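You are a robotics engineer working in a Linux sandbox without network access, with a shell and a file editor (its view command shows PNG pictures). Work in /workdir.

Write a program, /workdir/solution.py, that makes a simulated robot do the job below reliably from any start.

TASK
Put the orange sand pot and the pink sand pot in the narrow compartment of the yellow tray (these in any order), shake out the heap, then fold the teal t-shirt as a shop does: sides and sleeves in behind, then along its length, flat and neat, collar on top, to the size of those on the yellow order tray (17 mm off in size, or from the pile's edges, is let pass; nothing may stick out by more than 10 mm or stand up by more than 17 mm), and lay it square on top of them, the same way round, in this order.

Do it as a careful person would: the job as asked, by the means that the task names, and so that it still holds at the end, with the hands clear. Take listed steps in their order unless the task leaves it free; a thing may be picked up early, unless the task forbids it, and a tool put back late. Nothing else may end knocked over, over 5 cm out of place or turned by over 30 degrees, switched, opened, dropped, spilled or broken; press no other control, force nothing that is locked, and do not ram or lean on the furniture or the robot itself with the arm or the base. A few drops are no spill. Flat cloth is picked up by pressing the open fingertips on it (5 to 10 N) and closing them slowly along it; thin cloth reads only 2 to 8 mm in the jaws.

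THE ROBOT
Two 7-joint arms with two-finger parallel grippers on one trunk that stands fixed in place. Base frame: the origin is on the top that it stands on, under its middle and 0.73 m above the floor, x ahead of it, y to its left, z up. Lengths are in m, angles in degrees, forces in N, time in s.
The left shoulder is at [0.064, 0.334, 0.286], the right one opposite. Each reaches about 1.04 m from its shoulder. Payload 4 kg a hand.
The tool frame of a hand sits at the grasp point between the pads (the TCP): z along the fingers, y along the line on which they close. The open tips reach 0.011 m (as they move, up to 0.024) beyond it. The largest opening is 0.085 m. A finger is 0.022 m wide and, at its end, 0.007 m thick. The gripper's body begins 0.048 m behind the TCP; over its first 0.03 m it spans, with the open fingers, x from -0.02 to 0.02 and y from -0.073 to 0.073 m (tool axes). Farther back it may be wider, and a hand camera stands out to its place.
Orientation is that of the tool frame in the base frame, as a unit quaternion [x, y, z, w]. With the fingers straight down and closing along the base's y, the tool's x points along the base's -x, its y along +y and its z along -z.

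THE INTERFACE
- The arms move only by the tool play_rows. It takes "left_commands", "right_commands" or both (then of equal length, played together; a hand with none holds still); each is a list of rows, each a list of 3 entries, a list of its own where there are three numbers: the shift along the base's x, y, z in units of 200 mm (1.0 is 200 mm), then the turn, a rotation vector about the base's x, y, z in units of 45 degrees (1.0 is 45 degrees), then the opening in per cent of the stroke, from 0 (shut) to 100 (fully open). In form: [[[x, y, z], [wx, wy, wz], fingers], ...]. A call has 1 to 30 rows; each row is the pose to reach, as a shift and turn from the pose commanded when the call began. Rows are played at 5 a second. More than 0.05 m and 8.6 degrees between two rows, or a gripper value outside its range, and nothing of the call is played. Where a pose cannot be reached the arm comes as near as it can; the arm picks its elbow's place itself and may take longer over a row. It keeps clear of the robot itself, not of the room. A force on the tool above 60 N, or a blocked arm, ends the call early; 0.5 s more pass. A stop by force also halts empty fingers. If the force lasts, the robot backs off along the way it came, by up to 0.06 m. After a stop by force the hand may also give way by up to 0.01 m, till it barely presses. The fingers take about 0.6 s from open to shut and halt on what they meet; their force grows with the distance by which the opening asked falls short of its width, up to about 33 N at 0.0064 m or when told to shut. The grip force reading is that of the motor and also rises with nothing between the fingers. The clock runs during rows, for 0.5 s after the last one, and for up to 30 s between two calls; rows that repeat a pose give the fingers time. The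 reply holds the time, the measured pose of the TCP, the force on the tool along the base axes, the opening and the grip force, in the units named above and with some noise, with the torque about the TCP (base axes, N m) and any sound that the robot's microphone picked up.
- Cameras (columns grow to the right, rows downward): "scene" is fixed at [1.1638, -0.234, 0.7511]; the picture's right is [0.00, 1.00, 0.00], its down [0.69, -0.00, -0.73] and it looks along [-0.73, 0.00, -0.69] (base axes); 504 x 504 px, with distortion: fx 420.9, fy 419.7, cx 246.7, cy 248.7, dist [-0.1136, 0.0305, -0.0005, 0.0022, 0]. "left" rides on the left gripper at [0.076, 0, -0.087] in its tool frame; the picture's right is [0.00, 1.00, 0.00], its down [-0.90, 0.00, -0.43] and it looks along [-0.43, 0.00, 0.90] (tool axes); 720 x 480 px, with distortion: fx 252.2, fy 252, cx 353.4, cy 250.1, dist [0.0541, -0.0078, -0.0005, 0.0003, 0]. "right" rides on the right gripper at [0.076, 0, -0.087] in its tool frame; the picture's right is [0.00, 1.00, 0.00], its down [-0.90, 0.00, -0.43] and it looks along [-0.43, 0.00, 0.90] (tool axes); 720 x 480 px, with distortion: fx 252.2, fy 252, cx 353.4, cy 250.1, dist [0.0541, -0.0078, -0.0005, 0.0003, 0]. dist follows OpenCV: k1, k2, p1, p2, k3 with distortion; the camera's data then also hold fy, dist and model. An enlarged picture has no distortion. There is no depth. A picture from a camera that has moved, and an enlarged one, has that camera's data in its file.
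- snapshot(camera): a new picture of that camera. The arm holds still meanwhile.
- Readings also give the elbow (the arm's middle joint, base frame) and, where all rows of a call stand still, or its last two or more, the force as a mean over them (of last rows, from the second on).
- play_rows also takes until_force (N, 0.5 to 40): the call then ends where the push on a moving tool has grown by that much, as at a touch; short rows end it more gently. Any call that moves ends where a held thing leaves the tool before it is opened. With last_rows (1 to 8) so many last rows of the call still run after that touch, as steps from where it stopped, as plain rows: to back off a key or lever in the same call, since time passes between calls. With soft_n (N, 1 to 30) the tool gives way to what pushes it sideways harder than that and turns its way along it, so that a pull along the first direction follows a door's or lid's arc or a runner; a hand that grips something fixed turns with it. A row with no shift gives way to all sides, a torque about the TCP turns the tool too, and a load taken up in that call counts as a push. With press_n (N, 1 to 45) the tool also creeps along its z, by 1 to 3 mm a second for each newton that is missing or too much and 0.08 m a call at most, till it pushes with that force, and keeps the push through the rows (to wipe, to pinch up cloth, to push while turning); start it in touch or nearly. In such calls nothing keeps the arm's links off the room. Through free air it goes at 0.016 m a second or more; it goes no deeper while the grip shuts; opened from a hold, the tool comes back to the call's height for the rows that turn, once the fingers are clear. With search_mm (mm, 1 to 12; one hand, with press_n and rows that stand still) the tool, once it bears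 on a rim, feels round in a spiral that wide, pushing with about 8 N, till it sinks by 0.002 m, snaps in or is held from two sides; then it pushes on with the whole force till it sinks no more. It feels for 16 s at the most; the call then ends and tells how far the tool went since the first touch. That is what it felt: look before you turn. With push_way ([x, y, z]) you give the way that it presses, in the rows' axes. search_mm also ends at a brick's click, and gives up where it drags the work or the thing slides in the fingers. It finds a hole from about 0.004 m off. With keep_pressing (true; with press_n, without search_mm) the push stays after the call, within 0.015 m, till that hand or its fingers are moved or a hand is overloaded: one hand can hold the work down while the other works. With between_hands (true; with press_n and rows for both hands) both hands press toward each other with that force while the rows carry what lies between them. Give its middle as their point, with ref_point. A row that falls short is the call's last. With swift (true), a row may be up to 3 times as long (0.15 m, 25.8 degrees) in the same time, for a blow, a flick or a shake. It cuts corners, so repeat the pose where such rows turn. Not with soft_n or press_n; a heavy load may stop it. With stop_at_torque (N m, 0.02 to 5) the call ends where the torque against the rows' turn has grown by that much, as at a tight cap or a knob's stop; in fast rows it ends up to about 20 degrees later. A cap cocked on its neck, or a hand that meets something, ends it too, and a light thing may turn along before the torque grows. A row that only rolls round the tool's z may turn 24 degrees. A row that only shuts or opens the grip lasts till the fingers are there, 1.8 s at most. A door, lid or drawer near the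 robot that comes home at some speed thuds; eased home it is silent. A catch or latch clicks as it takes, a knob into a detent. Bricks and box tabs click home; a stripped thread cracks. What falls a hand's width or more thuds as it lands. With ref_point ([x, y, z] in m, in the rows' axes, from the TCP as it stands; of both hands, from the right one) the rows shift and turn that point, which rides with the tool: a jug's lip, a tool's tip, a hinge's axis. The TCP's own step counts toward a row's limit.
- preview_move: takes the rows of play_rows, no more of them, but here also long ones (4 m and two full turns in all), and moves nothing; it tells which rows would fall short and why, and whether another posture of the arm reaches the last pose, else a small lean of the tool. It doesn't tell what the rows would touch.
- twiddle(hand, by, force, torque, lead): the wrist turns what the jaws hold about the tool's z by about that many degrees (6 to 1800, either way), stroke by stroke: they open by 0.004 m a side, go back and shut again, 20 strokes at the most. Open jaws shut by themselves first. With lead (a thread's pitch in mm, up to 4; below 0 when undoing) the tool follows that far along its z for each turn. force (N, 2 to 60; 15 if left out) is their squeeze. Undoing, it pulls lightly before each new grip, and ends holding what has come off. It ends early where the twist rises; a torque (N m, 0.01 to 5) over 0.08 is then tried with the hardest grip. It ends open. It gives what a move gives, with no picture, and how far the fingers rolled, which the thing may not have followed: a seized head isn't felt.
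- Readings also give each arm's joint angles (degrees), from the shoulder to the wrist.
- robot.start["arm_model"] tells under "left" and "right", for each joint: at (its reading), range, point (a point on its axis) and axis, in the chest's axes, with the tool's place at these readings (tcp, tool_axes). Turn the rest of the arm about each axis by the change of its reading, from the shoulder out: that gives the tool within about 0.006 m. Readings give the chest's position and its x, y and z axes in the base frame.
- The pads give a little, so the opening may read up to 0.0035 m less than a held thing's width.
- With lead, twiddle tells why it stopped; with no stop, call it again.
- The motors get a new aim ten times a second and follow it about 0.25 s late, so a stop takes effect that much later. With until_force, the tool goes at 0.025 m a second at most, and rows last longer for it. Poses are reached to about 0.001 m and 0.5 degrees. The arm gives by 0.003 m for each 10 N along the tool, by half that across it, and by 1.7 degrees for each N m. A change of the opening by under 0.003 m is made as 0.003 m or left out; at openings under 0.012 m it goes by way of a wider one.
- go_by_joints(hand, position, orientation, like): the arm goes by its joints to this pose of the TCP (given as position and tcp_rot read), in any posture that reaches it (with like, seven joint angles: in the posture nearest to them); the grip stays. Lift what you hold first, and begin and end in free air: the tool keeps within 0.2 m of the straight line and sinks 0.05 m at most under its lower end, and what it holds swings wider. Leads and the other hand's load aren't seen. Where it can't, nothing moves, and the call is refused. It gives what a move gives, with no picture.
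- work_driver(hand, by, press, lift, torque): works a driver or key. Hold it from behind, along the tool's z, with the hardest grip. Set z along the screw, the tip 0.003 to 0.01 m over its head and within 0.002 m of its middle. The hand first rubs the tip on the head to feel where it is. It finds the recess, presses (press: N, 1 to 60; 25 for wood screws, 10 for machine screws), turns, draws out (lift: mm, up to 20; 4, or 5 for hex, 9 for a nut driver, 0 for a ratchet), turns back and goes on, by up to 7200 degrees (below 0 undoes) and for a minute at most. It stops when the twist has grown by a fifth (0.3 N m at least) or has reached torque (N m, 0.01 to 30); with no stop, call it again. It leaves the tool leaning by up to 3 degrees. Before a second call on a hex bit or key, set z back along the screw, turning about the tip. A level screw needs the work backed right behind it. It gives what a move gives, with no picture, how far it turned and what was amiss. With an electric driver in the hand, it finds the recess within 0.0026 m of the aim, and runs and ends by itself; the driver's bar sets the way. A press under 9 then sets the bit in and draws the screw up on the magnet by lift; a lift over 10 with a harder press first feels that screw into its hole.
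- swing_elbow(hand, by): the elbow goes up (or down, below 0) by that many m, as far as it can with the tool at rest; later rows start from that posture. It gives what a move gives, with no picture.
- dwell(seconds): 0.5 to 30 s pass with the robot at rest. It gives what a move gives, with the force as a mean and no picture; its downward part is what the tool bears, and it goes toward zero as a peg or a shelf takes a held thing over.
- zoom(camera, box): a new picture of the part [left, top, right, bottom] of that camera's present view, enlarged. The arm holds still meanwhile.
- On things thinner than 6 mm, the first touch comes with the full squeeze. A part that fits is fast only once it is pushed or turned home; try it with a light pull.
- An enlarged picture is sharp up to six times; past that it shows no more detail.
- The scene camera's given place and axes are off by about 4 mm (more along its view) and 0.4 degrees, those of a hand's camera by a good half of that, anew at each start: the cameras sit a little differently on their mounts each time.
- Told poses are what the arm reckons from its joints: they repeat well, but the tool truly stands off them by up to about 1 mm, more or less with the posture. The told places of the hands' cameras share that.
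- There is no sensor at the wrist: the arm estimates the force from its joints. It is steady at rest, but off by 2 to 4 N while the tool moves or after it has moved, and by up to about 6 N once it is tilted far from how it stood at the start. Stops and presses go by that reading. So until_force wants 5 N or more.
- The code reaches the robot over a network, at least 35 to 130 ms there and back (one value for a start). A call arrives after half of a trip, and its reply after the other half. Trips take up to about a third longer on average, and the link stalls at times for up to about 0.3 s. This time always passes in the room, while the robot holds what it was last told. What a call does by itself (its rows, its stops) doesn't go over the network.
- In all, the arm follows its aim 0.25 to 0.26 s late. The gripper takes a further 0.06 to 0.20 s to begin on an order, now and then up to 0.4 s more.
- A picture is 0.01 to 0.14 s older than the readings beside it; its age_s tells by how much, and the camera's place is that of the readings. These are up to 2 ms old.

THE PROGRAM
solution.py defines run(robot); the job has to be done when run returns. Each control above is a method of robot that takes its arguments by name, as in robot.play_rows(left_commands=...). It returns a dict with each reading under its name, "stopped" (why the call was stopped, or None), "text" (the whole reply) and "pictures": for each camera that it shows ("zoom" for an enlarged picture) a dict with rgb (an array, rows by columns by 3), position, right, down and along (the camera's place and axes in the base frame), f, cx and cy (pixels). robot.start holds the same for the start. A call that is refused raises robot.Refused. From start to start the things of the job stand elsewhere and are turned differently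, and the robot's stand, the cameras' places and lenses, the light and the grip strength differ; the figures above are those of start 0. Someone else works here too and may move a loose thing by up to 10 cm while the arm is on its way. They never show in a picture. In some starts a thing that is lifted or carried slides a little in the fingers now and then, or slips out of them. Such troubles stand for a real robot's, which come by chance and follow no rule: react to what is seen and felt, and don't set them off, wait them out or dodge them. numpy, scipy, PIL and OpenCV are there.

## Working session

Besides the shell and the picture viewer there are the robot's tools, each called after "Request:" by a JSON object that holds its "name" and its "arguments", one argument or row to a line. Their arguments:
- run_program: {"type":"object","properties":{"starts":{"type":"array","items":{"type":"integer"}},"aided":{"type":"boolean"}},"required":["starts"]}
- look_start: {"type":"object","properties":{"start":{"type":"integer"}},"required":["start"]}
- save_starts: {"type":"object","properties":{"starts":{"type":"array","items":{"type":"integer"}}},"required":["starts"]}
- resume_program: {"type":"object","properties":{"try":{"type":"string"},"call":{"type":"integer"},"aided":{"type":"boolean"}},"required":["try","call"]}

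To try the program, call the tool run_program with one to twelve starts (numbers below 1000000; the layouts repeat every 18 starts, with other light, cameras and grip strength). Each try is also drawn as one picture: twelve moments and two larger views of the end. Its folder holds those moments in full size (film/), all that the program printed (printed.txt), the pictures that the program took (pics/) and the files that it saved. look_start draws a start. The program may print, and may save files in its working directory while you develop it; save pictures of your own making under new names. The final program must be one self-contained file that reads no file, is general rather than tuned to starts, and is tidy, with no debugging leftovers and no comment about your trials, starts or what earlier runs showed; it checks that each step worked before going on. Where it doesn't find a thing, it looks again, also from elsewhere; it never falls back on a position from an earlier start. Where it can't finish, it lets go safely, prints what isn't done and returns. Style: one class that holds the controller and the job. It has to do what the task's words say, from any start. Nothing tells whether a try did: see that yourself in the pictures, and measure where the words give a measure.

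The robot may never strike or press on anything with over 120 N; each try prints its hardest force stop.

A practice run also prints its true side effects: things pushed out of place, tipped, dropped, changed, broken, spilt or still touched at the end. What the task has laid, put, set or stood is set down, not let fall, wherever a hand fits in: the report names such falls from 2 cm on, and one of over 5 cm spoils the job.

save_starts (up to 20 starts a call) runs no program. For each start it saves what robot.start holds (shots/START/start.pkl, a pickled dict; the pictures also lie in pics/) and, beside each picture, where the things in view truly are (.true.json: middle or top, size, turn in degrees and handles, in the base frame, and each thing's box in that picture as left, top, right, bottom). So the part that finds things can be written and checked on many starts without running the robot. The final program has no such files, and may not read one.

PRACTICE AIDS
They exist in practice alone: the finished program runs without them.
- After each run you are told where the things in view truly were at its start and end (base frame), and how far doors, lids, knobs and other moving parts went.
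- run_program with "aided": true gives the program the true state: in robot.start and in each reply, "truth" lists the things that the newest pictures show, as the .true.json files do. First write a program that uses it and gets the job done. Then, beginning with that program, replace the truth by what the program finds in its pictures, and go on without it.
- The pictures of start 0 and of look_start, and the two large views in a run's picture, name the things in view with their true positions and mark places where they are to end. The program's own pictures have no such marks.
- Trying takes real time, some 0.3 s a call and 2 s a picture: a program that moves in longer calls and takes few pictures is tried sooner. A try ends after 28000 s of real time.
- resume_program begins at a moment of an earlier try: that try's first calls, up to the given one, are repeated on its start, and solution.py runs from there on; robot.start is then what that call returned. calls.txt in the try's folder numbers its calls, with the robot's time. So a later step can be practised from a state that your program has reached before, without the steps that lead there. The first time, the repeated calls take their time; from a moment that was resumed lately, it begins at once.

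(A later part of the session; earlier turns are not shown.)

Request:
{"name": "run_program", "arguments": {
  "starts": [0,1,2,3,4,5,6,7,8,9,10,11],
  "aided": true
}}

```text
start 0: the program ran to its end; ended at 314 s after 143 calls; force stops 0; side effects: none; picture: runs/008_start0/film.png
truly, at the start (base frame, m): orange sand pot middle [0.52, -0.274, 0.022], turned -11.0 degrees; narrow compartment of the yellow tray top [0.73, -0.289, 0.004], turned -13.0 degrees; pink sand pot middle [0.506, -0.153, 0.022], turned -1.0 degrees; teal t-shirt middle [0.235, -0.159, 0.032], its own corners (two of the hem, then the upper outer ends) [[0.239, -0.238, 0.001], [0.23, -0.166, 0.001], [0.333, -0.11, 0.001], [0.158, -0.214, 0.001]], the middle of its top edge [0.257, -0.075, 0.005], 20% lying open
truly, at the end (base frame, m): orange sand pot middle [0.774, -0.298, 0.026], turned -11.0 degrees; narrow compartment of the yellow tray top [0.73, -0.289, 0.004], turned -13.0 degrees; pink sand pot middle [0.688, -0.276, 0.026], turned -1.0 degrees; teal t-shirt middle [0.333, -0.027, 0.006], its own corners (two of the hem, then the upper outer ends) [[0.174, 0.125, 0.01], [0.169, -0.131, 0.02], [0.406, -0.19, 0.003], [0.432, 0.178, 0.026]], the middle of its top edge [0.522, -0.036, 0.002], 85% lying open
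Traceback (most recent call last):
  File "solution.py", line 911, in run
    shirt, fit = s.spread(); s.log('SPREAD DONE')
                 ~~~~~~~~^^
  File "solution.py", line 528, in spread
    raise Failed('the t-shirt would not lie open')
<run_path>.Failed: the t-shirt would not lie open

done

start 1: the program ran to its end; ended at 272 s after 121 calls; force stops 0; side effects: none; picture: runs/008_start1/film.png
truly, at the start (base frame, m): orange sand pot middle [0.499, -0.229, 0.022], turned -12.0 degrees; narrow compartment of the yellow tray top [0.701, -0.303, 0.004], turned -7.0 degrees; pink sand pot middle [0.51, -0.14, 0.022], turned -14.0 degrees; teal t-shirt middle [0.235, -0.159, 0.032], its own corners (two of the hem, then the upper outer ends) [[0.239, -0.238, 0.001], [0.23, -0.166, 0.001], [0.333, -0.11, 0.001], [0.158, -0.214, 0.001]], the middle of its top edge [0.257, -0.075, 0.005], 20% lying open; batik mat middle [0.692, 0.18, 0.024], its own corners [[0.651, 0.261, 0.001], [0.789, 0.179, 0.003], [0.74, 0.238, 0.024], [0.624, 0.122, 0.001]], 22% lying open; folded teal t-shirt middle [0.723, -0.126, 0.035], turned -6.0 degrees; folded teal t-shirt middle [0.721, -0.128, 0.014], turned -7.0 degrees; yellow order tray middle [0.717, -0.168, 0.008], turned -7.0 degrees
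truly, at the end (base frame, m): orange sand pot middle [0.741, -0.305, 0.026], turned -14.0 degrees; narrow compartment of the yellow tray top [0.701, -0.303, 0.004], turned -7.0 degrees; pink sand pot middle [0.654, -0.294, 0.026], turned -14.0 degrees; teal t-shirt middle [0.728, -0.134, 0.053], its own corners (two of the hem, then the upper outer ends) [[0.633, -0.029, 0.048], [0.818, -0.115, 0.016], [0.835, -0.092, 0.017], [0.7, -0.074, 0.052]], the middle of its top edge [0.728, -0.015, 0.047], 36% lying open; folded teal t-shirt middle [0.723, -0.126, 0.035], turned -6.0 degrees; folded teal t-shirt middle [0.721, -0.128, 0.014], turned -7.0 degrees; yellow order tray middle [0.717, -0.168, 0.008], turned -7.0 degrees; batik mat middle [0.692, 0.179, 0.023], its own corners [[0.651, 0.261, 0.001], [0.79, 0.179, 0.003], [0.738, 0.233, 0.025], [0.626, 0.12, 0.001]], 22% lying open
laid {'name': 'teal t-shirt', 'centre': [0.728, -0.134, 0.053], 'corners': [[0.827, -0.035, 0.043], [0.622, -0.029, 0.05], [0.612, -0.215, 0.05], [0.818, -0.234, 0.049]], 'top_z': 0.081, 'own_corners': [[0.633, -0.029, 0.048], [0.818, -0.115, 0.016], [0.835, -0.092, 0.017], [0.701, -0.074, 0.052]], 'lies_open': 0.36, 'neck': [0.728, -0.015, 0.047]}
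patted {'name': 'teal t-shirt', 'centre': [0.728, -0.134, 0.053], 'corners': [[0.827, -0.035, 0.043], [0.621, -0.029, 0.05], [0.612, -0.216, 0.05], [0.818, -0.234, 0.049]], 'top_z': 0.081, 'own_corners': [[0.633, -0.029, 0.048], [0.818, -0.115, 0.016], [0.835, -0.092, 0.017], [0.7, -0.074, 0.052]], 'lies_open': 0.36, 'neck': [0.728, -0.015, 0.047]}
done

start 2: the program ran to its end; ended at 305 s after 125 calls; force stops 0; side effects: none; picture: runs/008_start2/film.png
truly, at the start (base frame, m): orange sand pot middle [0.507, -0.277, 0.022], turned -36.0 degrees; narrow compartment of the yellow tray top [0.732, -0.273, 0.004], turned -7.0 degrees; pink sand pot middle [0.52, -0.151, 0.022], turned -4.0 degrees; teal t-shirt middle [0.253, -0.165, 0.032], its own corners (two of the hem, then the upper outer ends) [[0.249, -0.086, 0.001], [0.258, -0.158, 0.001], [0.155, -0.214, 0.001], [0.33, -0.11, 0.001]], the middle of its top edge [0.231, -0.249, 0.005], 20% lying open
truly, at the end (base frame, m): orange sand pot middle [0.778, -0.275, 0.026], turned -36.0 degrees; narrow compartment of the yellow tray top [0.732, -0.273, 0.004], turned -7.0 degrees; pink sand pot middle [0.688, -0.263, 0.026], turned -4.0 degrees; teal t-shirt middle [0.316, -0.019, 0.01], its own corners (two of the hem, then the upper outer ends) [[0.288, 0.2, 0.002], [0.423, 0.099, 0.002], [0.21, -0.171, 0.004], [0.492, 0.014, 0.009]], the middle of its top edge [0.346, -0.192, 0.002], 48% lying open; batik mat middle [0.692, 0.181, 0.024], its own corners [[0.651, 0.261, 0.001], [0.789, 0.179, 0.003], [0.74, 0.238, 0.024], [0.624, 0.122, 0.001]], 22% lying open
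Traceback (most recent call last):
  File "solution.py", line 911, in run
    shirt, fit = s.spread(); s.log('SPREAD DONE')
                 ~~~~~~~~^^
  File "solution.py", line 528, in spread
    raise Failed('the t-shirt would not lie open')
<run_path>.Failed: the t-shirt would not lie open

done

start 3: the program ran to its end; ended at 366 s after 158 calls; force stops 0; side effects: none; picture: runs/008_start3/film.png
truly, at the start (base frame, m): orange sand pot middle [0.491, -0.239, 0.022], turned -24.0 degrees; narrow compartment of the yellow tray top [0.712, -0.307, 0.004], turned -4.0 degrees; pink sand pot middle [0.506, -0.142, 0.022], turned 4.0 degrees; teal t-shirt middle [0.253, -0.165, 0.032], its own corners (two of the hem, then the upper outer ends) [[0.249, -0.086, 0.001], [0.258, -0.158, 0.001], [0.155, -0.214, 0.001], [0.33, -0.11, 0.001]], the middle of its top edge [0.231, -0.249, 0.005], 20% lying open; folded teal t-shirt middle [0.726, -0.13, 0.035], turned -4.0 degrees; folded teal t-shirt middle [0.724, -0.131, 0.014], turned -5.0 degrees; batik mat middle [0.692, 0.18, 0.024], its own corners [[0.651, 0.261, 0.001], [0.789, 0.179, 0.003], [0.74, 0.238, 0.024], [0.624, 0.122, 0.001]], 22% lying open; yellow order tray middle [0.722, -0.172, 0.008], turned -4.0 degrees
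truly, at the end (base frame, m): orange sand pot middle [0.76, -0.309, 0.026], turned -24.0 degrees; narrow compartment of the yellow tray top [0.712, -0.307, 0.004], turned -4.0 degrees; pink sand pot middle [0.669, -0.299, 0.026], turned 6.0 degrees; teal t-shirt middle [0.362, -0.01, 0.007], its own corners (two of the hem, then the upper outer ends) [[0.267, 0.219, 0.002], [0.378, 0.047, 0.002], [0.25, -0.244, 0.002], [0.563, 0.1, 0.007]], the middle of its top edge [0.468, -0.142, 0.002], 66% lying open; batik mat middle [0.692, 0.18, 0.024], its own corners [[0.651, 0.261, 0.001], [0.789, 0.179, 0.003], [0.74, 0.238, 0.024], [0.624, 0.122, 0.001]], 22% lying open
Traceback (most recent call last):
  File "solution.py", line 911, in run
    shirt, fit = s.spread(); s.log('SPREAD DONE')
                 ~~~~~~~~^^
  File "solution.py", line 528, in spread
    raise Failed('the t-shirt would not lie open')
<run_path>.Failed: the t-shirt would not lie open

done

start 4: the program ran to its end; ended at 290 s after 135 calls; force stops 0; side effects: none; picture: runs/008_start4/film.png
truly, at the start (base frame, m): orange sand pot middle [0.517, -0.236, 0.022], turned 35.0 degrees; narrow compartment of the yellow tray top [0.741, -0.287, 0.004], turned 3.0 degrees; pink sand pot middle [0.516, -0.164, 0.022], turned -3.0 degrees; teal t-shirt middle [0.235, -0.159, 0.032], its own corners (two of the hem, then the upper outer ends) [[0.239, -0.238, 0.001], [0.23, -0.166, 0.001], [0.333, -0.11, 0.001], [0.158, -0.214, 0.001]], the middle of its top edge [0.257, -0.075, 0.005], 20% lying open; batik mat middle [0.692, 0.18, 0.024], its own corners [[0.651, 0.261, 0.001], [0.789, 0.179, 0.003], [0.74, 0.238, 0.024], [0.624, 0.122, 0.001]], 22% lying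 open
truly, at the end (base frame, m): orange sand pot middle [0.791, -0.279, 0.026], turned 35.0 degrees; narrow compartment of the yellow tray top [0.741, -0.287, 0.004], turned 3.0 degrees; pink sand pot middle [0.698, -0.283, 0.026], turned -4.0 degrees; teal t-shirt middle [0.731, -0.109, 0.047], its own corners (two of the hem, then the upper outer ends) [[0.633, -0.07, 0.018], [0.825, -0.08, 0.007], [0.831, -0.042, 0.033], [0.612, -0.037, 0.021]], the middle of its top edge [0.728, 0.01, 0.041], 40% lying open; folded teal t-shirt middle [0.732, -0.109, 0.035], turned 4.0 degrees; folded teal t-shirt middle [0.73, -0.111, 0.014], turned 3.0 degrees; yellow order tray middle [0.733, -0.152, 0.008], turned 3.0 degrees; batik mat middle [0.692, 0.18, 0.023], its own corners [[0.651, 0.261, 0.001], [0.79, 0.179, 0.003], [0.74, 0.235, 0.024], [0.627, 0.119, 0.001]], 22% lying open
laid {'name': 'teal t-shirt', 'centre': [0.731, -0.109, 0.047], 'corners': [[0.864, -0.025, 0.014], [0.58, -0.04, 0.023], [0.623, -0.19, 0.044], [0.846, -0.202, 0.06]], 'top_z': 0.079, 'own_corners': [[0.633, -0.07, 0.018], [0.825, -0.08, 0.007], [0.831, -0.042, 0.033], [0.612, -0.037, 0.021]], 'lies_open': 0.4, 'neck': [0.728, 0.01, 0.041]}
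patted {'name': 'teal t-shirt', 'centre': [0.731, -0.109, 0.047], 'corners': [[0.855, -0.194, 0.05], [0.864, -0.025, 0.014], [0.58, -0.04, 0.023], [0.623, -0.19, 0.043]], 'top_z': 0.079, 'own_corners': [[0.633, -0.07, 0.018], [0.825, -0.08, 0.007], [0.831, -0.042, 0.033], [0.612, -0.037, 0.021]], 'lies_open': 0.4, 'neck': [0.728, 0.01, 0.041]}
done

start 5: the program ran to its end; ended at 265 s after 121 calls; force stops 0; side effects: none; picture: runs/008_start5/film.png
truly, at the start (base frame, m): orange sand pot middle [0.506, -0.22, 0.022], turned -5.0 degrees; narrow compartment of the yellow tray top [0.727, -0.294, 0.004], turned -5.0 degrees; pink sand pot middle [0.517, -0.121, 0.022], turned -5.0 degrees; teal t-shirt middle [0.235, -0.159, 0.032], its own corners (two of the hem, then the upper outer ends) [[0.239, -0.238, 0.001], [0.23, -0.166, 0.001], [0.333, -0.11, 0.001], [0.158, -0.214, 0.001]], the middle of its top edge [0.257, -0.075, 0.005], 20% lying open
truly, at the end (base frame, m): orange sand pot middle [0.774, -0.301, 0.026], turned -11.0 degrees; narrow compartment of the yellow tray top [0.727, -0.294, 0.004], turned -5.0 degrees; pink sand pot middle [0.683, -0.293, 0.026], turned -5.0 degrees; teal t-shirt middle [0.751, -0.131, 0.049], its own corners (two of the hem, then the upper outer ends) [[0.678, -0.048, 0.047], [0.902, -0.134, 0.002], [0.836, -0.077, 0.049], [0.671, -0.063, 0.051]], the middle of its top edge [0.767, 0.005, 0.046], 41% lying open; folded teal t-shirt middle [0.744, -0.117, 0.035], turned -5.0 degrees; folded teal t-shirt middle [0.742, -0.119, 0.014], turned -5.0 degrees; yellow order tray middle [0.739, -0.159, 0.008], turned -5.0 degrees; batik mat middle [0.692, 0.18, 0.024], its own corners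 [[0.651, 0.261, 0.001], [0.789, 0.179, 0.003], [0.74, 0.237, 0.023], [0.625, 0.121, 0.001]], 22% lying open
laid {'name': 'teal t-shirt', 'centre': [0.751, -0.131, 0.049], 'corners': [[0.848, -0.243, 0.04], [0.875, -0.041, 0.039], [0.615, -0.034, 0.019], [0.634, -0.206, 0.05]], 'top_z': 0.081, 'own_corners': [[0.678, -0.048, 0.047], [0.902, -0.134, 0.002], [0.836, -0.077, 0.049], [0.671, -0.063, 0.051]], 'lies_open': 0.41, 'neck': [0.767, 0.005, 0.046]}
patted {'name': 'teal t-shirt', 'centre': [0.751, -0.131, 0.049], 'corners': [[0.848, -0.243, 0.039], [0.875, -0.041, 0.038], [0.615, -0.034, 0.018], [0.634, -0.206, 0.05]], 'top_z': 0.08, 'own_corners': [[0.678, -0.048, 0.047], [0.902, -0.134, 0.002], [0.836, -0.077, 0.049], [0.671, -0.063, 0.051]], 'lies_open': 0.41, 'neck': [0.767, 0.005, 0.046]}
done

start 6: the program ran to its end; ended at 287 s after 135 calls; force stops 0; side effects: none; picture: runs/008_start6/film.png
truly, at the start (base frame, m): orange sand pot middle [0.518, -0.224, 0.022], turned -27.0 degrees; narrow compartment of the yellow tray top [0.772, -0.28, 0.004], turned 0.0 degrees; pink sand pot middle [0.519, -0.147, 0.022], turned 0.0 degrees; teal t-shirt middle [0.235, -0.159, 0.032], its own corners (two of the hem, then the upper outer ends) [[0.239, -0.238, 0.001], [0.23, -0.166, 0.001], [0.333, -0.11, 0.001], [0.158, -0.214, 0.001]], the middle of its top edge [0.257, -0.075, 0.005], 20% lying open
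truly, at the end (base frame, m): orange sand pot middle [0.823, -0.274, 0.026], turned -27.0 degrees; narrow compartment of the yellow tray top [0.772, -0.28, 0.004], turned 0.0 degrees; pink sand pot middle [0.73, -0.274, 0.026], turned 0.0 degrees; teal t-shirt middle [0.78, -0.1, 0.053], its own corners (two of the hem, then the upper outer ends) [[0.685, -0.032, 0.05], [0.865, -0.082, 0.014], [0.859, -0.031, 0.052], [0.683, -0.023, 0.047]], the middle of its top edge [0.783, 0.019, 0.04], 38% lying open; folded teal t-shirt middle [0.773, -0.102, 0.035], turned 0.0 degrees; folded teal t-shirt middle [0.771, -0.103, 0.014], turned 0.0 degrees; yellow order tray middle [0.772, -0.144, 0.008], turned 0.0 degrees; batik mat middle [0.692, 0.179, 0.022], its own corners [[0.651, 0.261, 0.001], [0.79, 0.179, 0.002], [0.739, 0.234, 0.025], [0.627, 0.119, 0.001]], 22% lying open
laid {'name': 'teal t-shirt', 'centre': [0.78, -0.1, 0.053], 'corners': [[0.927, -0.027, 0.006], [0.644, -0.025, 0.028], [0.694, -0.203, 0.055], [0.861, -0.203, 0.057]], 'top_z': 0.082, 'own_corners': [[0.686, -0.033, 0.05], [0.865, -0.082, 0.014], [0.859, -0.031, 0.052], [0.683, -0.023, 0.047]], 'lies_open': 0.37, 'neck': [0.783, 0.018, 0.04]}
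patted {'name': 'teal t-shirt', 'centre': [0.78, -0.1, 0.053], 'corners': [[0.927, -0.027, 0.006], [0.643, -0.026, 0.027], [0.693, -0.203, 0.054], [0.862, -0.203, 0.057]], 'top_z': 0.082, 'own_corners': [[0.685, -0.032, 0.05], [0.865, -0.082, 0.014], [0.859, -0.031, 0.052], [0.683, -0.023, 0.047]], 'lies_open': 0.38, 'neck': [0.783, 0.019, 0.04]}
done

start 7: the program ran to its end; ended at 398 s after 180 calls; force stops 0; side effects: none; picture: runs/008_start7/film.png
truly, at the start (base frame, m): orange sand pot middle [0.5, -0.242, 0.022], turned 15.0 degrees; narrow compartment of the yellow tray top [0.692, -0.302, 0.004], turned 2.0 degrees; pink sand pot middle [0.51, -0.123, 0.022], turned 4.0 degrees; teal t-shirt middle [0.253, -0.165, 0.032], its own corners (two of the hem, then the upper outer ends) [[0.249, -0.086, 0.001], [0.258, -0.158, 0.001], [0.155, -0.214, 0.001], [0.33, -0.11, 0.001]], the middle of its top edge [0.231, -0.249, 0.005], 20% lying open; folded teal t-shirt middle [0.685, -0.124, 0.035], turned 3.0 degrees; folded teal t-shirt middle [0.684, -0.126, 0.014], turned 2.0 degrees
truly, at the end (base frame, m): orange sand pot middle [0.743, -0.301, 0.026], turned 13.0 degrees; narrow compartment of the yellow tray top [0.698, -0.303, 0.004], turned 2.0 degrees; pink sand pot middle [0.653, -0.304, 0.026], turned 3.0 degrees; teal t-shirt middle [0.713, -0.139, 0.058], its own corners (two of the hem, then the upper outer ends) [[0.641, -0.033, 0.049], [0.784, -0.068, 0.045], [0.721, -0.059, 0.051], [0.711, -0.101, 0.063]], the middle of its top edge [0.708, -0.031, 0.047], 30% lying open; folded teal t-shirt middle [0.693, -0.125, 0.035], turned 2.0 degrees; folded teal t-shirt middle [0.691, -0.127, 0.014], turned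 2.0 degrees; yellow order tray middle [0.693, -0.167, 0.008], turned 2.0 degrees; batik mat middle [0.692, 0.18, 0.024], its own corners [[0.651, 0.261, 0.001], [0.789, 0.179, 0.003], [0.74, 0.238, 0.024], [0.624, 0.122, 0.001]], 22% lying open
laid {'name': 'teal t-shirt', 'centre': [0.713, -0.139, 0.059], 'corners': [[0.788, -0.229, 0.065], [0.826, -0.052, 0.049], [0.611, -0.034, 0.054], [0.611, -0.229, 0.057]], 'top_z': 0.09, 'own_corners': [[0.641, -0.033, 0.049], [0.784, -0.068, 0.045], [0.721, -0.059, 0.051], [0.711, -0.101, 0.063]], 'lies_open': 0.3, 'neck': [0.708, -0.031, 0.047]}
patted {'name': 'teal t-shirt', 'centre': [0.713, -0.139, 0.058], 'corners': [[0.788, -0.23, 0.062], [0.826, -0.052, 0.049], [0.611, -0.034, 0.054], [0.611, -0.229, 0.057]], 'top_z': 0.089, 'own_corners': [[0.641, -0.033, 0.049], [0.784, -0.068, 0.045], [0.721, -0.059, 0.051], [0.711, -0.101, 0.063]], 'lies_open': 0.3, 'neck': [0.708, -0.031, 0.047]}
done

start 8: the program ran to its end; ended at 278 s after 129 calls; force stops 0; side effects: party tee is still touched; picture: runs/008_start8/film.png
truly, at the start (base frame, m): orange sand pot middle [0.523, -0.281, 0.022], turned 10.0 degrees; narrow compartment of the yellow tray top [0.753, -0.312, 0.004], turned 3.0 degrees; pink sand pot middle [0.523, -0.173, 0.022], turned 0.0 degrees; teal t-shirt middle [0.253, -0.165, 0.032], its own corners (two of the hem, then the upper outer ends) [[0.249, -0.086, 0.001], [0.258, -0.158, 0.001], [0.155, -0.214, 0.001], [0.33, -0.11, 0.001]], the middle of its top edge [0.231, -0.249, 0.005], 20% lying open; folded teal t-shirt middle [0.744, -0.134, 0.035], turned 4.0 degrees; folded teal t-shirt middle [0.742, -0.136, 0.014], turned 3.0 degrees; yellow order tray middle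 [0.745, -0.177, 0.008], turned 3.0 degrees; batik mat middle [0.692, 0.181, 0.024], its own corners [[0.651, 0.261, 0.001], [0.789, 0.179, 0.003], [0.74, 0.238, 0.024], [0.624, 0.122, 0.001]], 22% lying open
truly, at the end (base frame, m): orange sand pot middle [0.797, -0.306, 0.026], turned 11.0 degrees; narrow compartment of the yellow tray top [0.753, -0.312, 0.004], turned 3.0 degrees; pink sand pot middle [0.706, -0.311, 0.026], turned -5.0 degrees; teal t-shirt middle [0.346, -0.13, 0.02], its own corners (two of the hem, then the upper outer ends) [[0.369, -0.215, 0.001], [0.388, -0.262, 0.001], [0.414, -0.071, 0.004], [0.331, -0.062, 0.008]], the middle of its top edge [0.36, 0.007, 0.002], 30% lying open; yellow order tray middle [0.745, -0.177, 0.008], turned 3.0 degrees; batik mat middle [0.692, 0.18, 0.024], its own corners [[0.651, 0.261, 0.001], [0.789, 0.179, 0.003], [0.74, 0.238, 0.024], [0.624, 0.122, 0.001]], 22% lying open; folded teal t-shirt middle [0.742, -0.136, 0.014], turned 3.0 degrees; folded teal t-shirt middle [0.744, -0.134, 0.035], turned 4.0 degrees
ck (most recent call last):
  File "solution.py", line 911, in run
    shirt, fit = s.spread(); s.log('SPREAD DONE')
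                 ~~~~~~~~^^
  File "solution.py", line 525, in spread
    self.shake_out(shirt, self.V['trails'])
    ~~~~~~~~~~~~~~^^^^^^^^^^^^^^^^^^^^^^^^^
  File "solution.py", line 427, in shake_out
    spot = self.trail(hand)
  File "solution.py", line 414, in trail
    shirt = self.see_shirt(OTHER[hand], 0.36 - 0.08 * way)
  File "solution.py", line 357, in see_shirt
    raise Failed('the t-shirt is nowhere to be seen')
<run_path>.Failed: the t-shirt is nowhere to be seen

done

start 9: the program ran to its end; ended at 295 s after 125 calls; force stops 0; side effects: none; picture: runs/008_start9/film.png
truly, at the start (base frame, m): orange sand pot middle [0.502, -0.249, 0.022], turned -30.0 degrees; narrow compartment of the yellow tray top [0.688, -0.276, 0.004], turned -8.0 degrees; pink sand pot middle [0.516, -0.137, 0.022], turned 5.0 degrees; teal t-shirt middle [0.253, -0.165, 0.032], its own corners (two of the hem, then the upper outer ends) [[0.249, -0.086, 0.001], [0.258, -0.158, 0.001], [0.155, -0.214, 0.001], [0.33, -0.11, 0.001]], the middle of its top edge [0.231, -0.249, 0.005], 20% lying open; folded teal t-shirt middle [0.715, -0.1, 0.035], turned -8.0 degrees; batik mat middle [0.692, 0.18, 0.024], its own corners [[0.651, 0.261, 0.001], [0.789, 0.179, 0.003], [0.74, 0.238, 0.024], [0.624, 0.122, 0.001]], 22% lying open; folded teal t-shirt middle [0.713, -0.101, 0.014], turned -9.0 degrees
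truly, at the end (base frame, m): orange sand pot middle [0.728, -0.282, 0.026], turned -30.0 degrees; narrow compartment of the yellow tray top [0.688, -0.276, 0.004], turned -8.0 degrees; pink sand pot middle [0.639, -0.27, 0.026], turned 5.0 degrees; teal t-shirt middle [0.341, 0.002, 0.014], its own corners (two of the hem, then the upper outer ends) [[0.241, -0.183, 0.002], [0.373, -0.176, 0.022], [0.309, 0.036, 0.001], [0.473, 0.024, 0.005]], the middle of its top edge [0.304, 0.173, 0.002], 39% lying open; batik mat middle [0.692, 0.18, 0.024], its own corners [[0.651, 0.261, 0.001], [0.789, 0.179, 0.003], [0.74, 0.238, 0.024], [0.624, 0.122, 0.001]], 22% lying open
Traceback (most recent call last):
  File "solution.py", line 911, in run
    shirt, fit = s.spread(); s.log('SPREAD DONE')
                 ~~~~~~~~^^
  File "solution.py", line 528, in spread
    raise Failed('the t-shirt would not lie open')
<run_path>.Failed: the t-shirt would not lie open

done

start 10: the program ran to its end; ended at 301 s after 125 calls; force stops 0; side effects: none; picture: runs/008_start10/film.png
truly, at the start (base frame, m): orange sand pot middle [0.504, -0.277, 0.022], turned 10.0 degrees; narrow compartment of the yellow tray top [0.739, -0.291, 0.004], turned 5.0 degrees; pink sand pot middle [0.515, -0.171, 0.022], turned 4.0 degrees; teal t-shirt middle [0.253, -0.165, 0.032], its own corners (two of the hem, then the upper outer ends) [[0.249, -0.086, 0.001], [0.258, -0.158, 0.001], [0.155, -0.214, 0.001], [0.33, -0.11, 0.001]], the middle of its top edge [0.231, -0.249, 0.005], 20% lying open; folded teal t-shirt middle [0.724, -0.114, 0.035], turned 5.0 degrees
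truly, at the end (base frame, m): orange sand pot middle [0.79, -0.287, 0.026], turned 10.0 degrees; narrow compartment of the yellow tray top [0.739, -0.291, 0.004], turned 5.0 degrees; pink sand pot middle [0.699, -0.295, 0.026], turned 4.0 degrees; teal t-shirt middle [0.306, -0.007, 0.011], its own corners (two of the hem, then the upper outer ends) [[0.265, 0.18, 0.002], [0.397, 0.072, 0.002], [0.236, -0.182, 0.007], [0.463, 0.079, 0.006]], the middle of its top edge [0.359, -0.157, 0.002], 45% lying open; batik mat middle [0.692, 0.181, 0.024], its own corners [[0.651, 0.261, 0.001], [0.789, 0.179, 0.003], [0.74, 0.238, 0.024], [0.624, 0.122, 0.001]], 22% lying open
Traceback (most recent call last):
  File "solution.py", line 911, in run
    shirt, fit = s.spread(); s.log('SPREAD DONE')
                 ~~~~~~~~^^
  File "solution.py", line 528, in spread
    raise Failed('the t-shirt would not lie open')
<run_path>.Failed: the t-shirt would not lie open

done

start 11: the program ran to its end; ended at 307 s after 146 calls; force stops 0; side effects: none; picture: runs/008_start11/film.png
truly, at the start (base frame, m): orange sand pot middle [0.512, -0.262, 0.022], turned 16.0 degrees; narrow compartment of the yellow tray top [0.709, -0.304, 0.004], turned -6.0 degrees; pink sand pot middle [0.516, -0.125, 0.022], turned 26.0 degrees; teal t-shirt middle [0.235, -0.159, 0.032], its own corners (two of the hem, then the upper outer ends) [[0.239, -0.238, 0.001], [0.23, -0.166, 0.001], [0.333, -0.11, 0.001], [0.158, -0.214, 0.001]], the middle of its top edge [0.257, -0.075, 0.005], 20% lying open; folded teal t-shirt middle [0.729, -0.127, 0.035], turned -6.0 degrees; batik mat middle [0.692, 0.18, 0.024], its own corners [[0.651, 0.261, 0.001], [0.789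, 0.179, 0.003], [0.74, 0.238, 0.024], [0.624, 0.122, 0.001]], 22% lying open
truly, at the end (base frame, m): orange sand pot middle [0.755, -0.303, 0.026], turned 17.0 degrees; narrow compartment of the yellow tray top [0.709, -0.304, 0.004], turned -6.0 degrees; pink sand pot middle [0.665, -0.293, 0.026], turned 26.0 degrees; teal t-shirt middle [0.728, -0.142, 0.055], its own corners (two of the hem, then the upper outer ends) [[0.645, -0.027, 0.04], [0.823, -0.118, 0.007], [0.773, -0.093, 0.056], [0.725, -0.099, 0.05]], the middle of its top edge [0.732, -0.025, 0.047], 34% lying open; folded teal t-shirt middle [0.73, -0.128, 0.035], turned -6.0 degrees; folded teal t-shirt middle [0.728, -0.129, 0.014], turned -7.0 degrees; yellow order tray middle [0.724, -0.169, 0.008], turned -6.0 degrees; batik mat middle [0.692, 0.18, 0.024], its own corners [[0.651, 0.261, 0.001], [0.79, 0.179, 0.003], [0.74, 0.237, 0.024], [0.624, 0.121, 0.001]], 22% lying open
laid {'name': 'teal t-shirt', 'centre': [0.728, -0.142, 0.055], 'corners': [[0.854, -0.077, 0.027], [0.618, -0.041, 0.032], [0.626, -0.218, 0.069], [0.814, -0.246, 0.054]], 'top_z': 0.085, 'own_corners': [[0.645, -0.027, 0.041], [0.823, -0.118, 0.007], [0.773, -0.093, 0.056], [0.725, -0.099, 0.05]], 'lies_open': 0.33, 'neck': [0.732, -0.025, 0.047]}
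patted {'name': 'teal t-shirt', 'centre': [0.728, -0.142, 0.055], 'corners': [[0.854, -0.077, 0.027], [0.618, -0.041, 0.032], [0.625, -0.219, 0.067], [0.814, -0.246, 0.053]], 'top_z': 0.084, 'own_corners': [[0.645, -0.027, 0.04], [0.823, -0.118, 0.007], [0.773, -0.093, 0.056], [0.725, -0.099, 0.05]], 'lies_open': 0.34, 'neck': [0.732, -0.025, 0.047]}
done
```

```bash
cd /workdir/dev; cat > vm.py <<'E'
import sys,glob,cv2,numpy as np
run=sys.argv[1]; ks=sys.argv[2].split(','); H=int(sys.argv[3]) if len(sys.argv)>3 else 200
skip=sys.argv[4] if len(sys.argv)>4 else ''
W=1900; rows=[]
for k in ks:
    fs=sorted(glob.glob(f'/workdir/runs/{run}_start{k}/v*.png'))
    if skip: fs=eval('fs['+skip+']')
    ims=[]
    for f in fs:
        im=cv2.imread(f); im=cv2.resize(im,(int(im.shape[1]*H/im.shape[0]),H),interpolation=cv2.INTER_AREA)
        cv2.putText(im,f'{k}:{f[-6:-4]}',(3,H-4),0,0.45,(0,255,255),1); ims.append(im)
    cur=[]
    for im in ims:
        if sum(i.shape[1] for i in cur)+im.shape[1]>W: rows.append(np.hstack(cur)); cur=[]
        cur.append(im)
    if cur: rows.append(np.hstack(cur))
W=max(r.shape[1] for r in rows)
cv2.imwrite('/tmp/m.png',np.vstack([np.pad(r,((0,2),(0,W-r.shape[1]),(0,0))) for r in rows]))
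E
python3 vm.py 008 1,4,5 225; grep -c SHORT ../runs/008_start*/log.txt; tail -qn1 ../runs/008_start*/log.txt
```

```text
../runs/008_start0/log.txt:0
../runs/008_start1/log.txt:0
../runs/008_start10/log.txt:0
../runs/008_start11/log.txt:0
../runs/008_start2/log.txt:0
../runs/008_start3/log.txt:1
../runs/008_start4/log.txt:0
../runs/008_start5/log.txt:0
../runs/008_start6/log.txt:0
../runs/008_start7/log.txt:0
../runs/008_start8/log.txt:3
../runs/008_start9/log.txt:0
[314.4 5536s] done
[272.1 4598s] done
[300.6 5496s] done
[306.8 5238s] done
[304.6 5567s] done
[365.8 6580s] done
[289.5 4632s] done
[264.9 4473s] done
[287.1 4576s] done
[398.0 6403s] done
[277.7 5159s] done
[294.9 5430s] done
```

View /tmp/m.png

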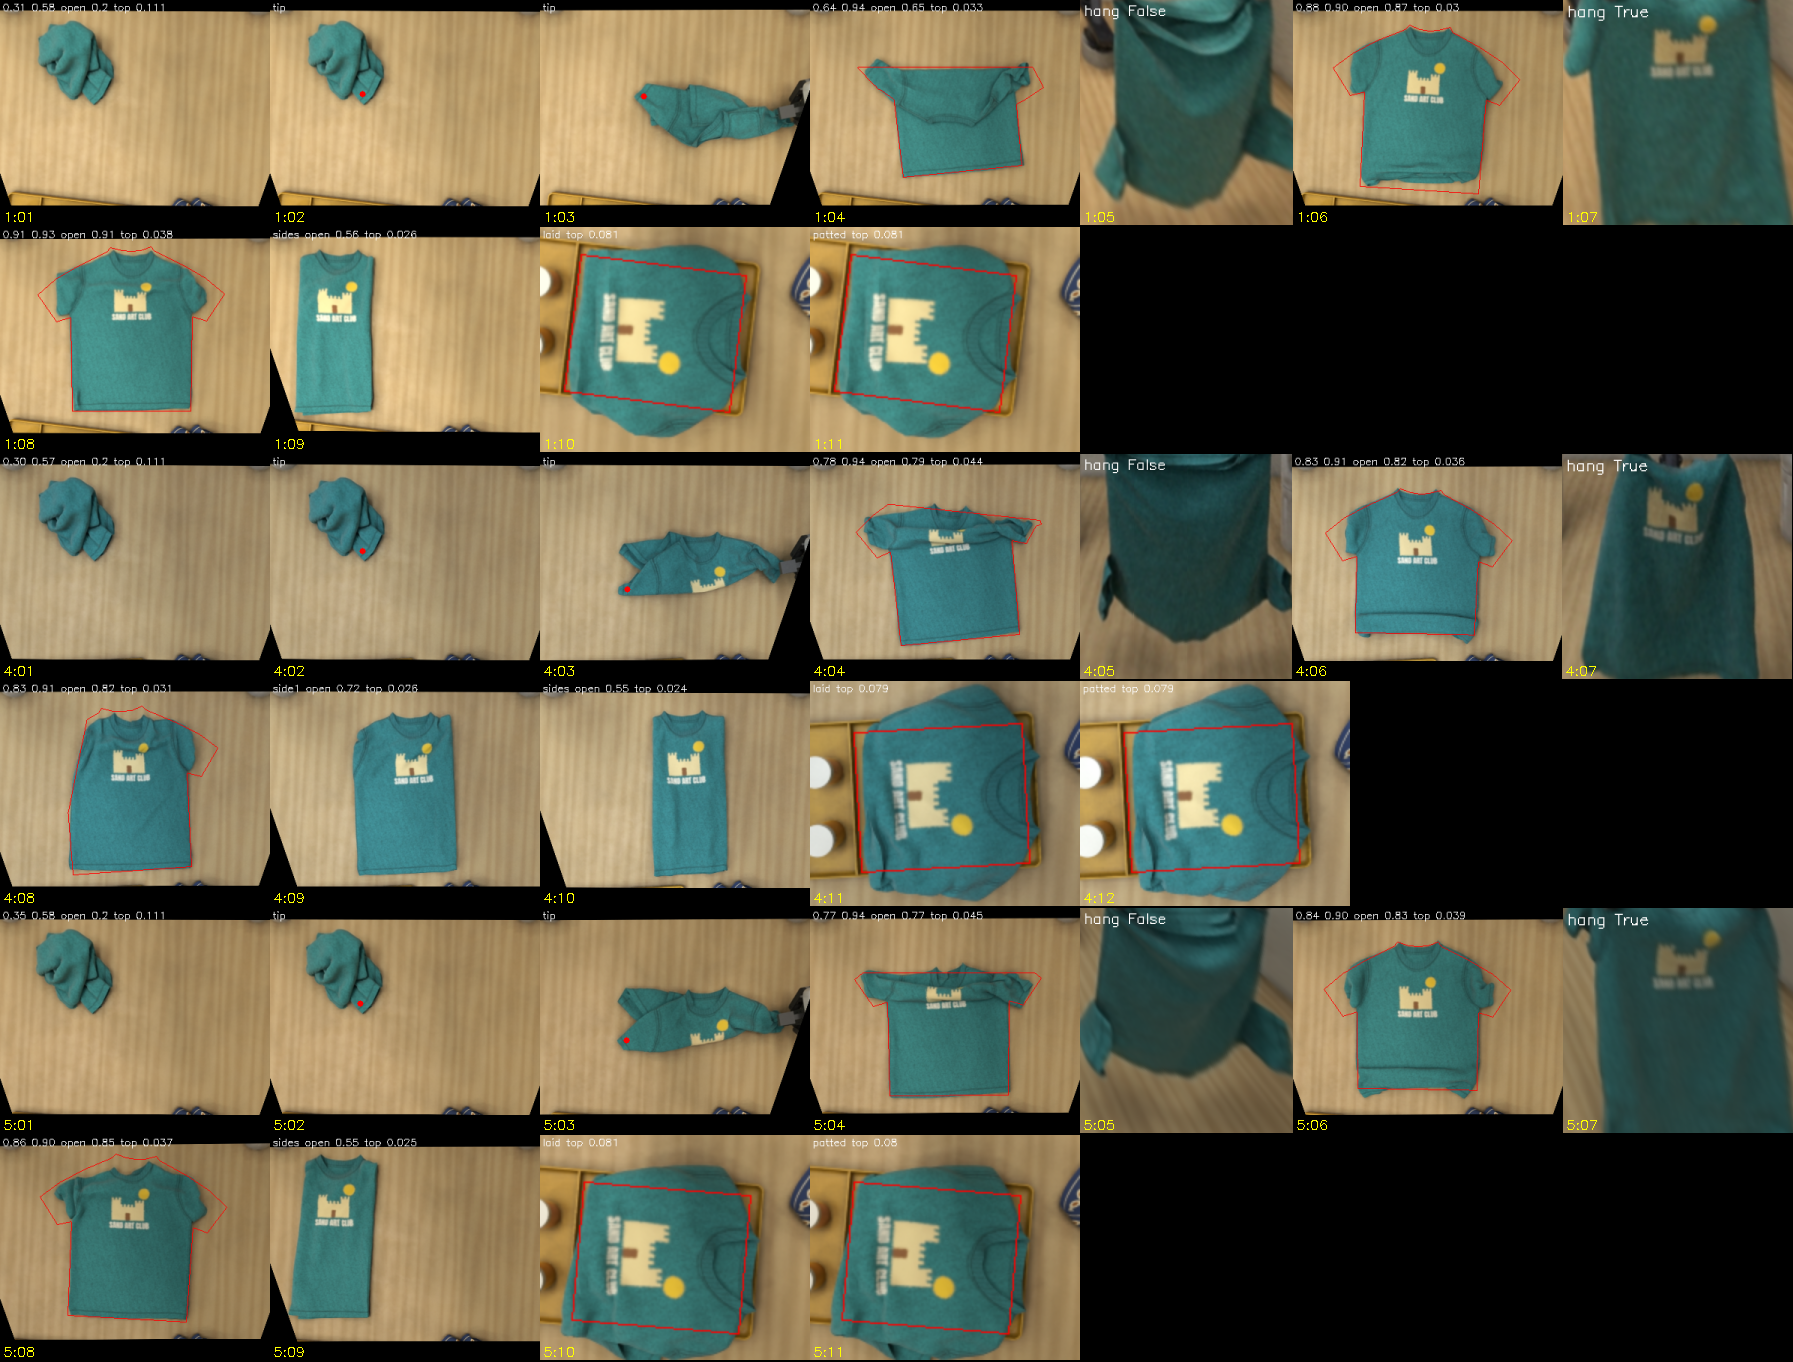

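```bash
cd /workdir/dev; python3 vm.py 008 6,11,7,0 190 2:
```

```text
(no output)
```

View /tmp/m.png

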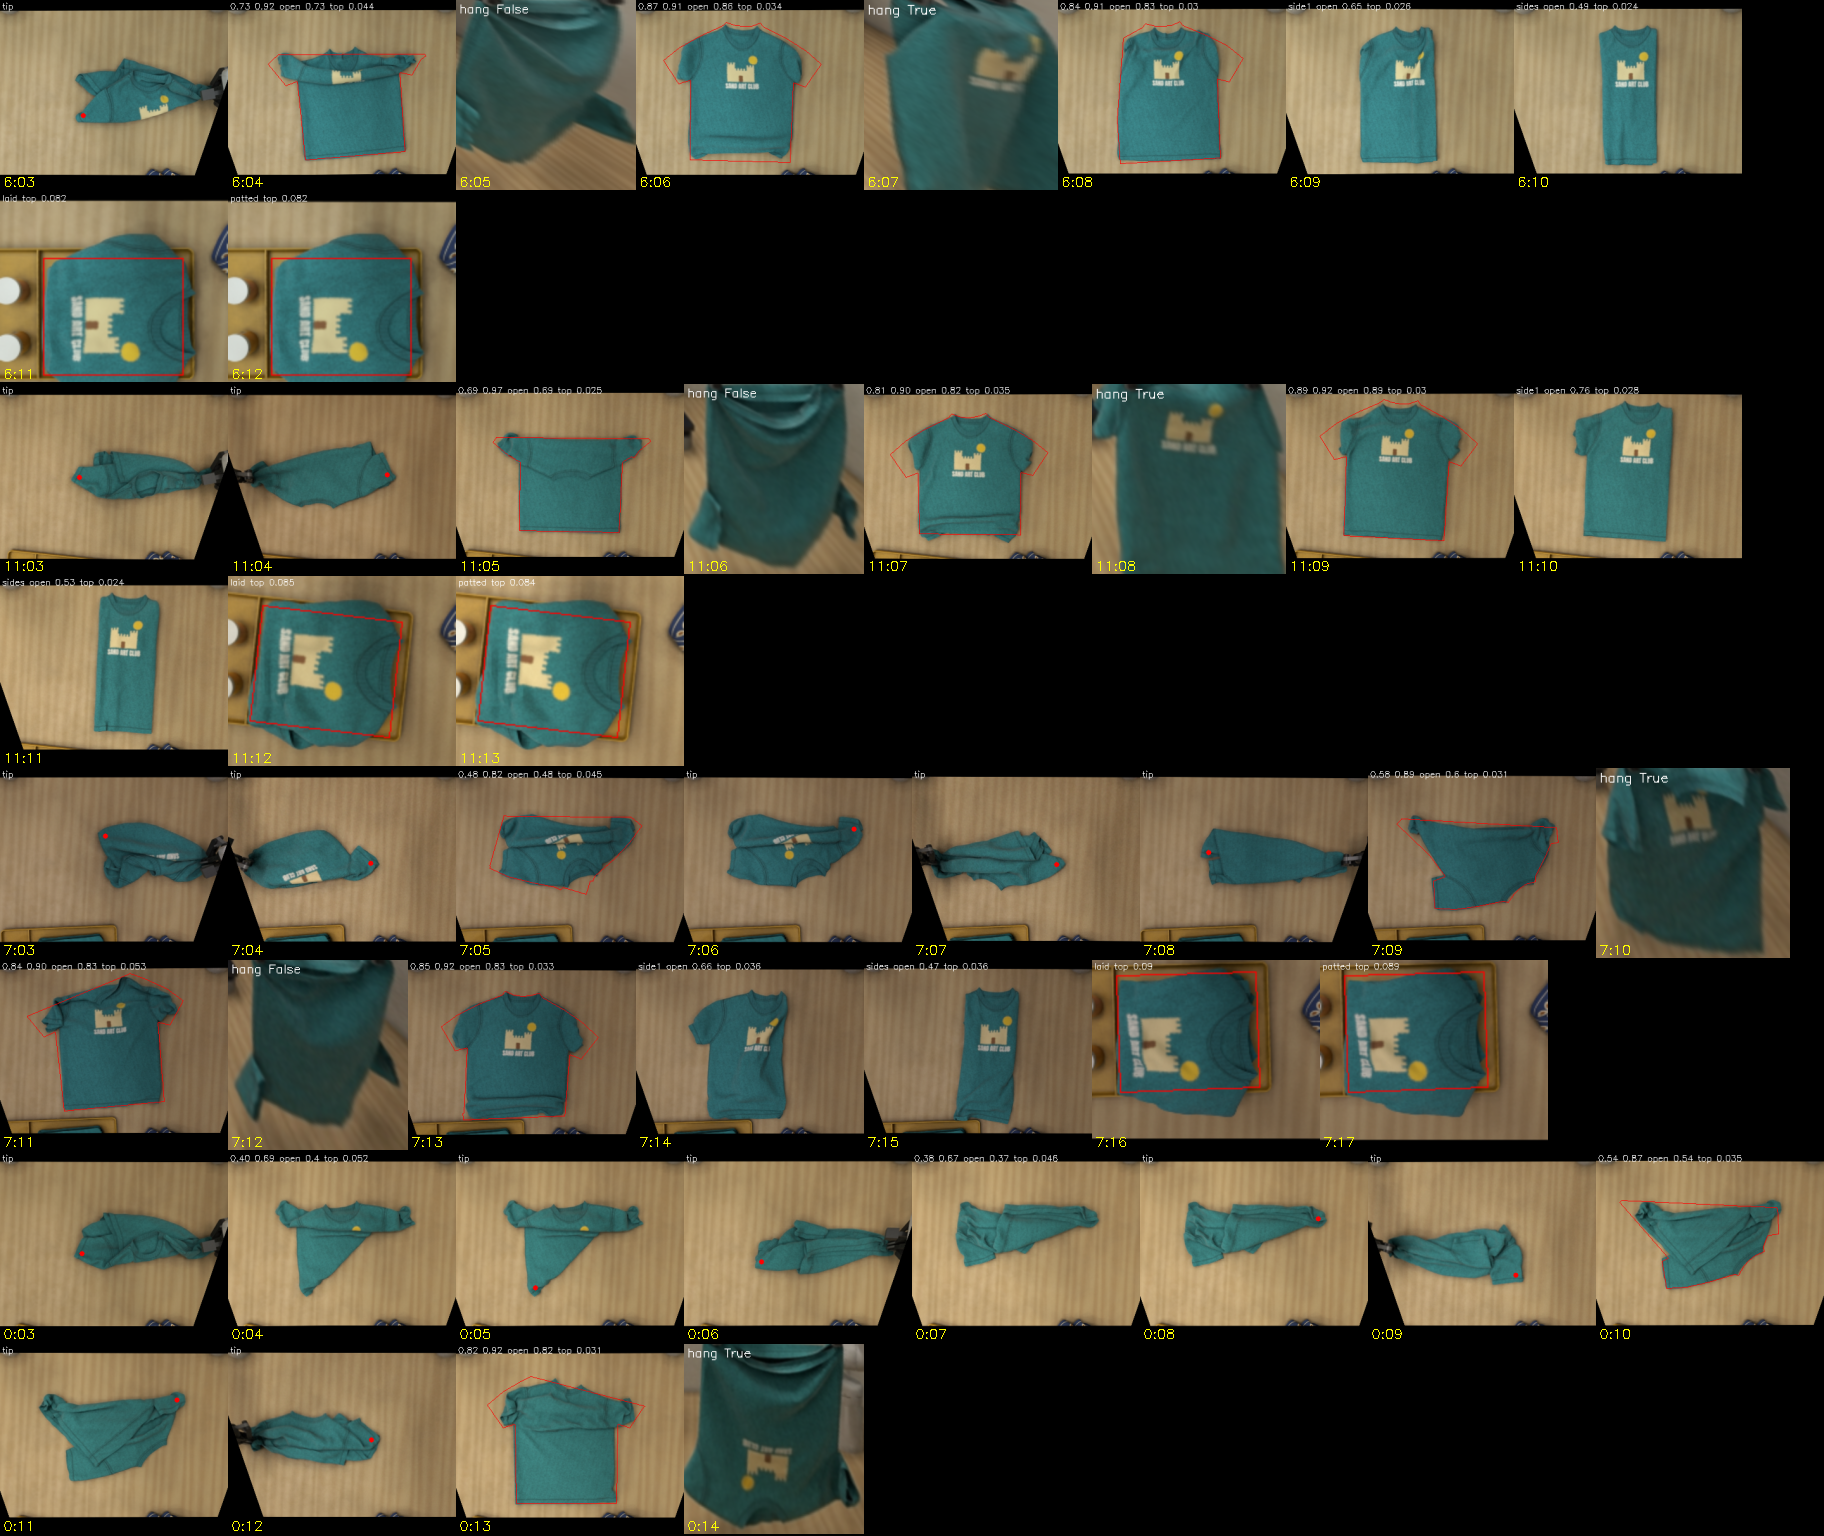

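```bash
cd /workdir/dev; python3 vm.py 008 2,3,8,9,10 140 1:
```

```text
(no output)
```

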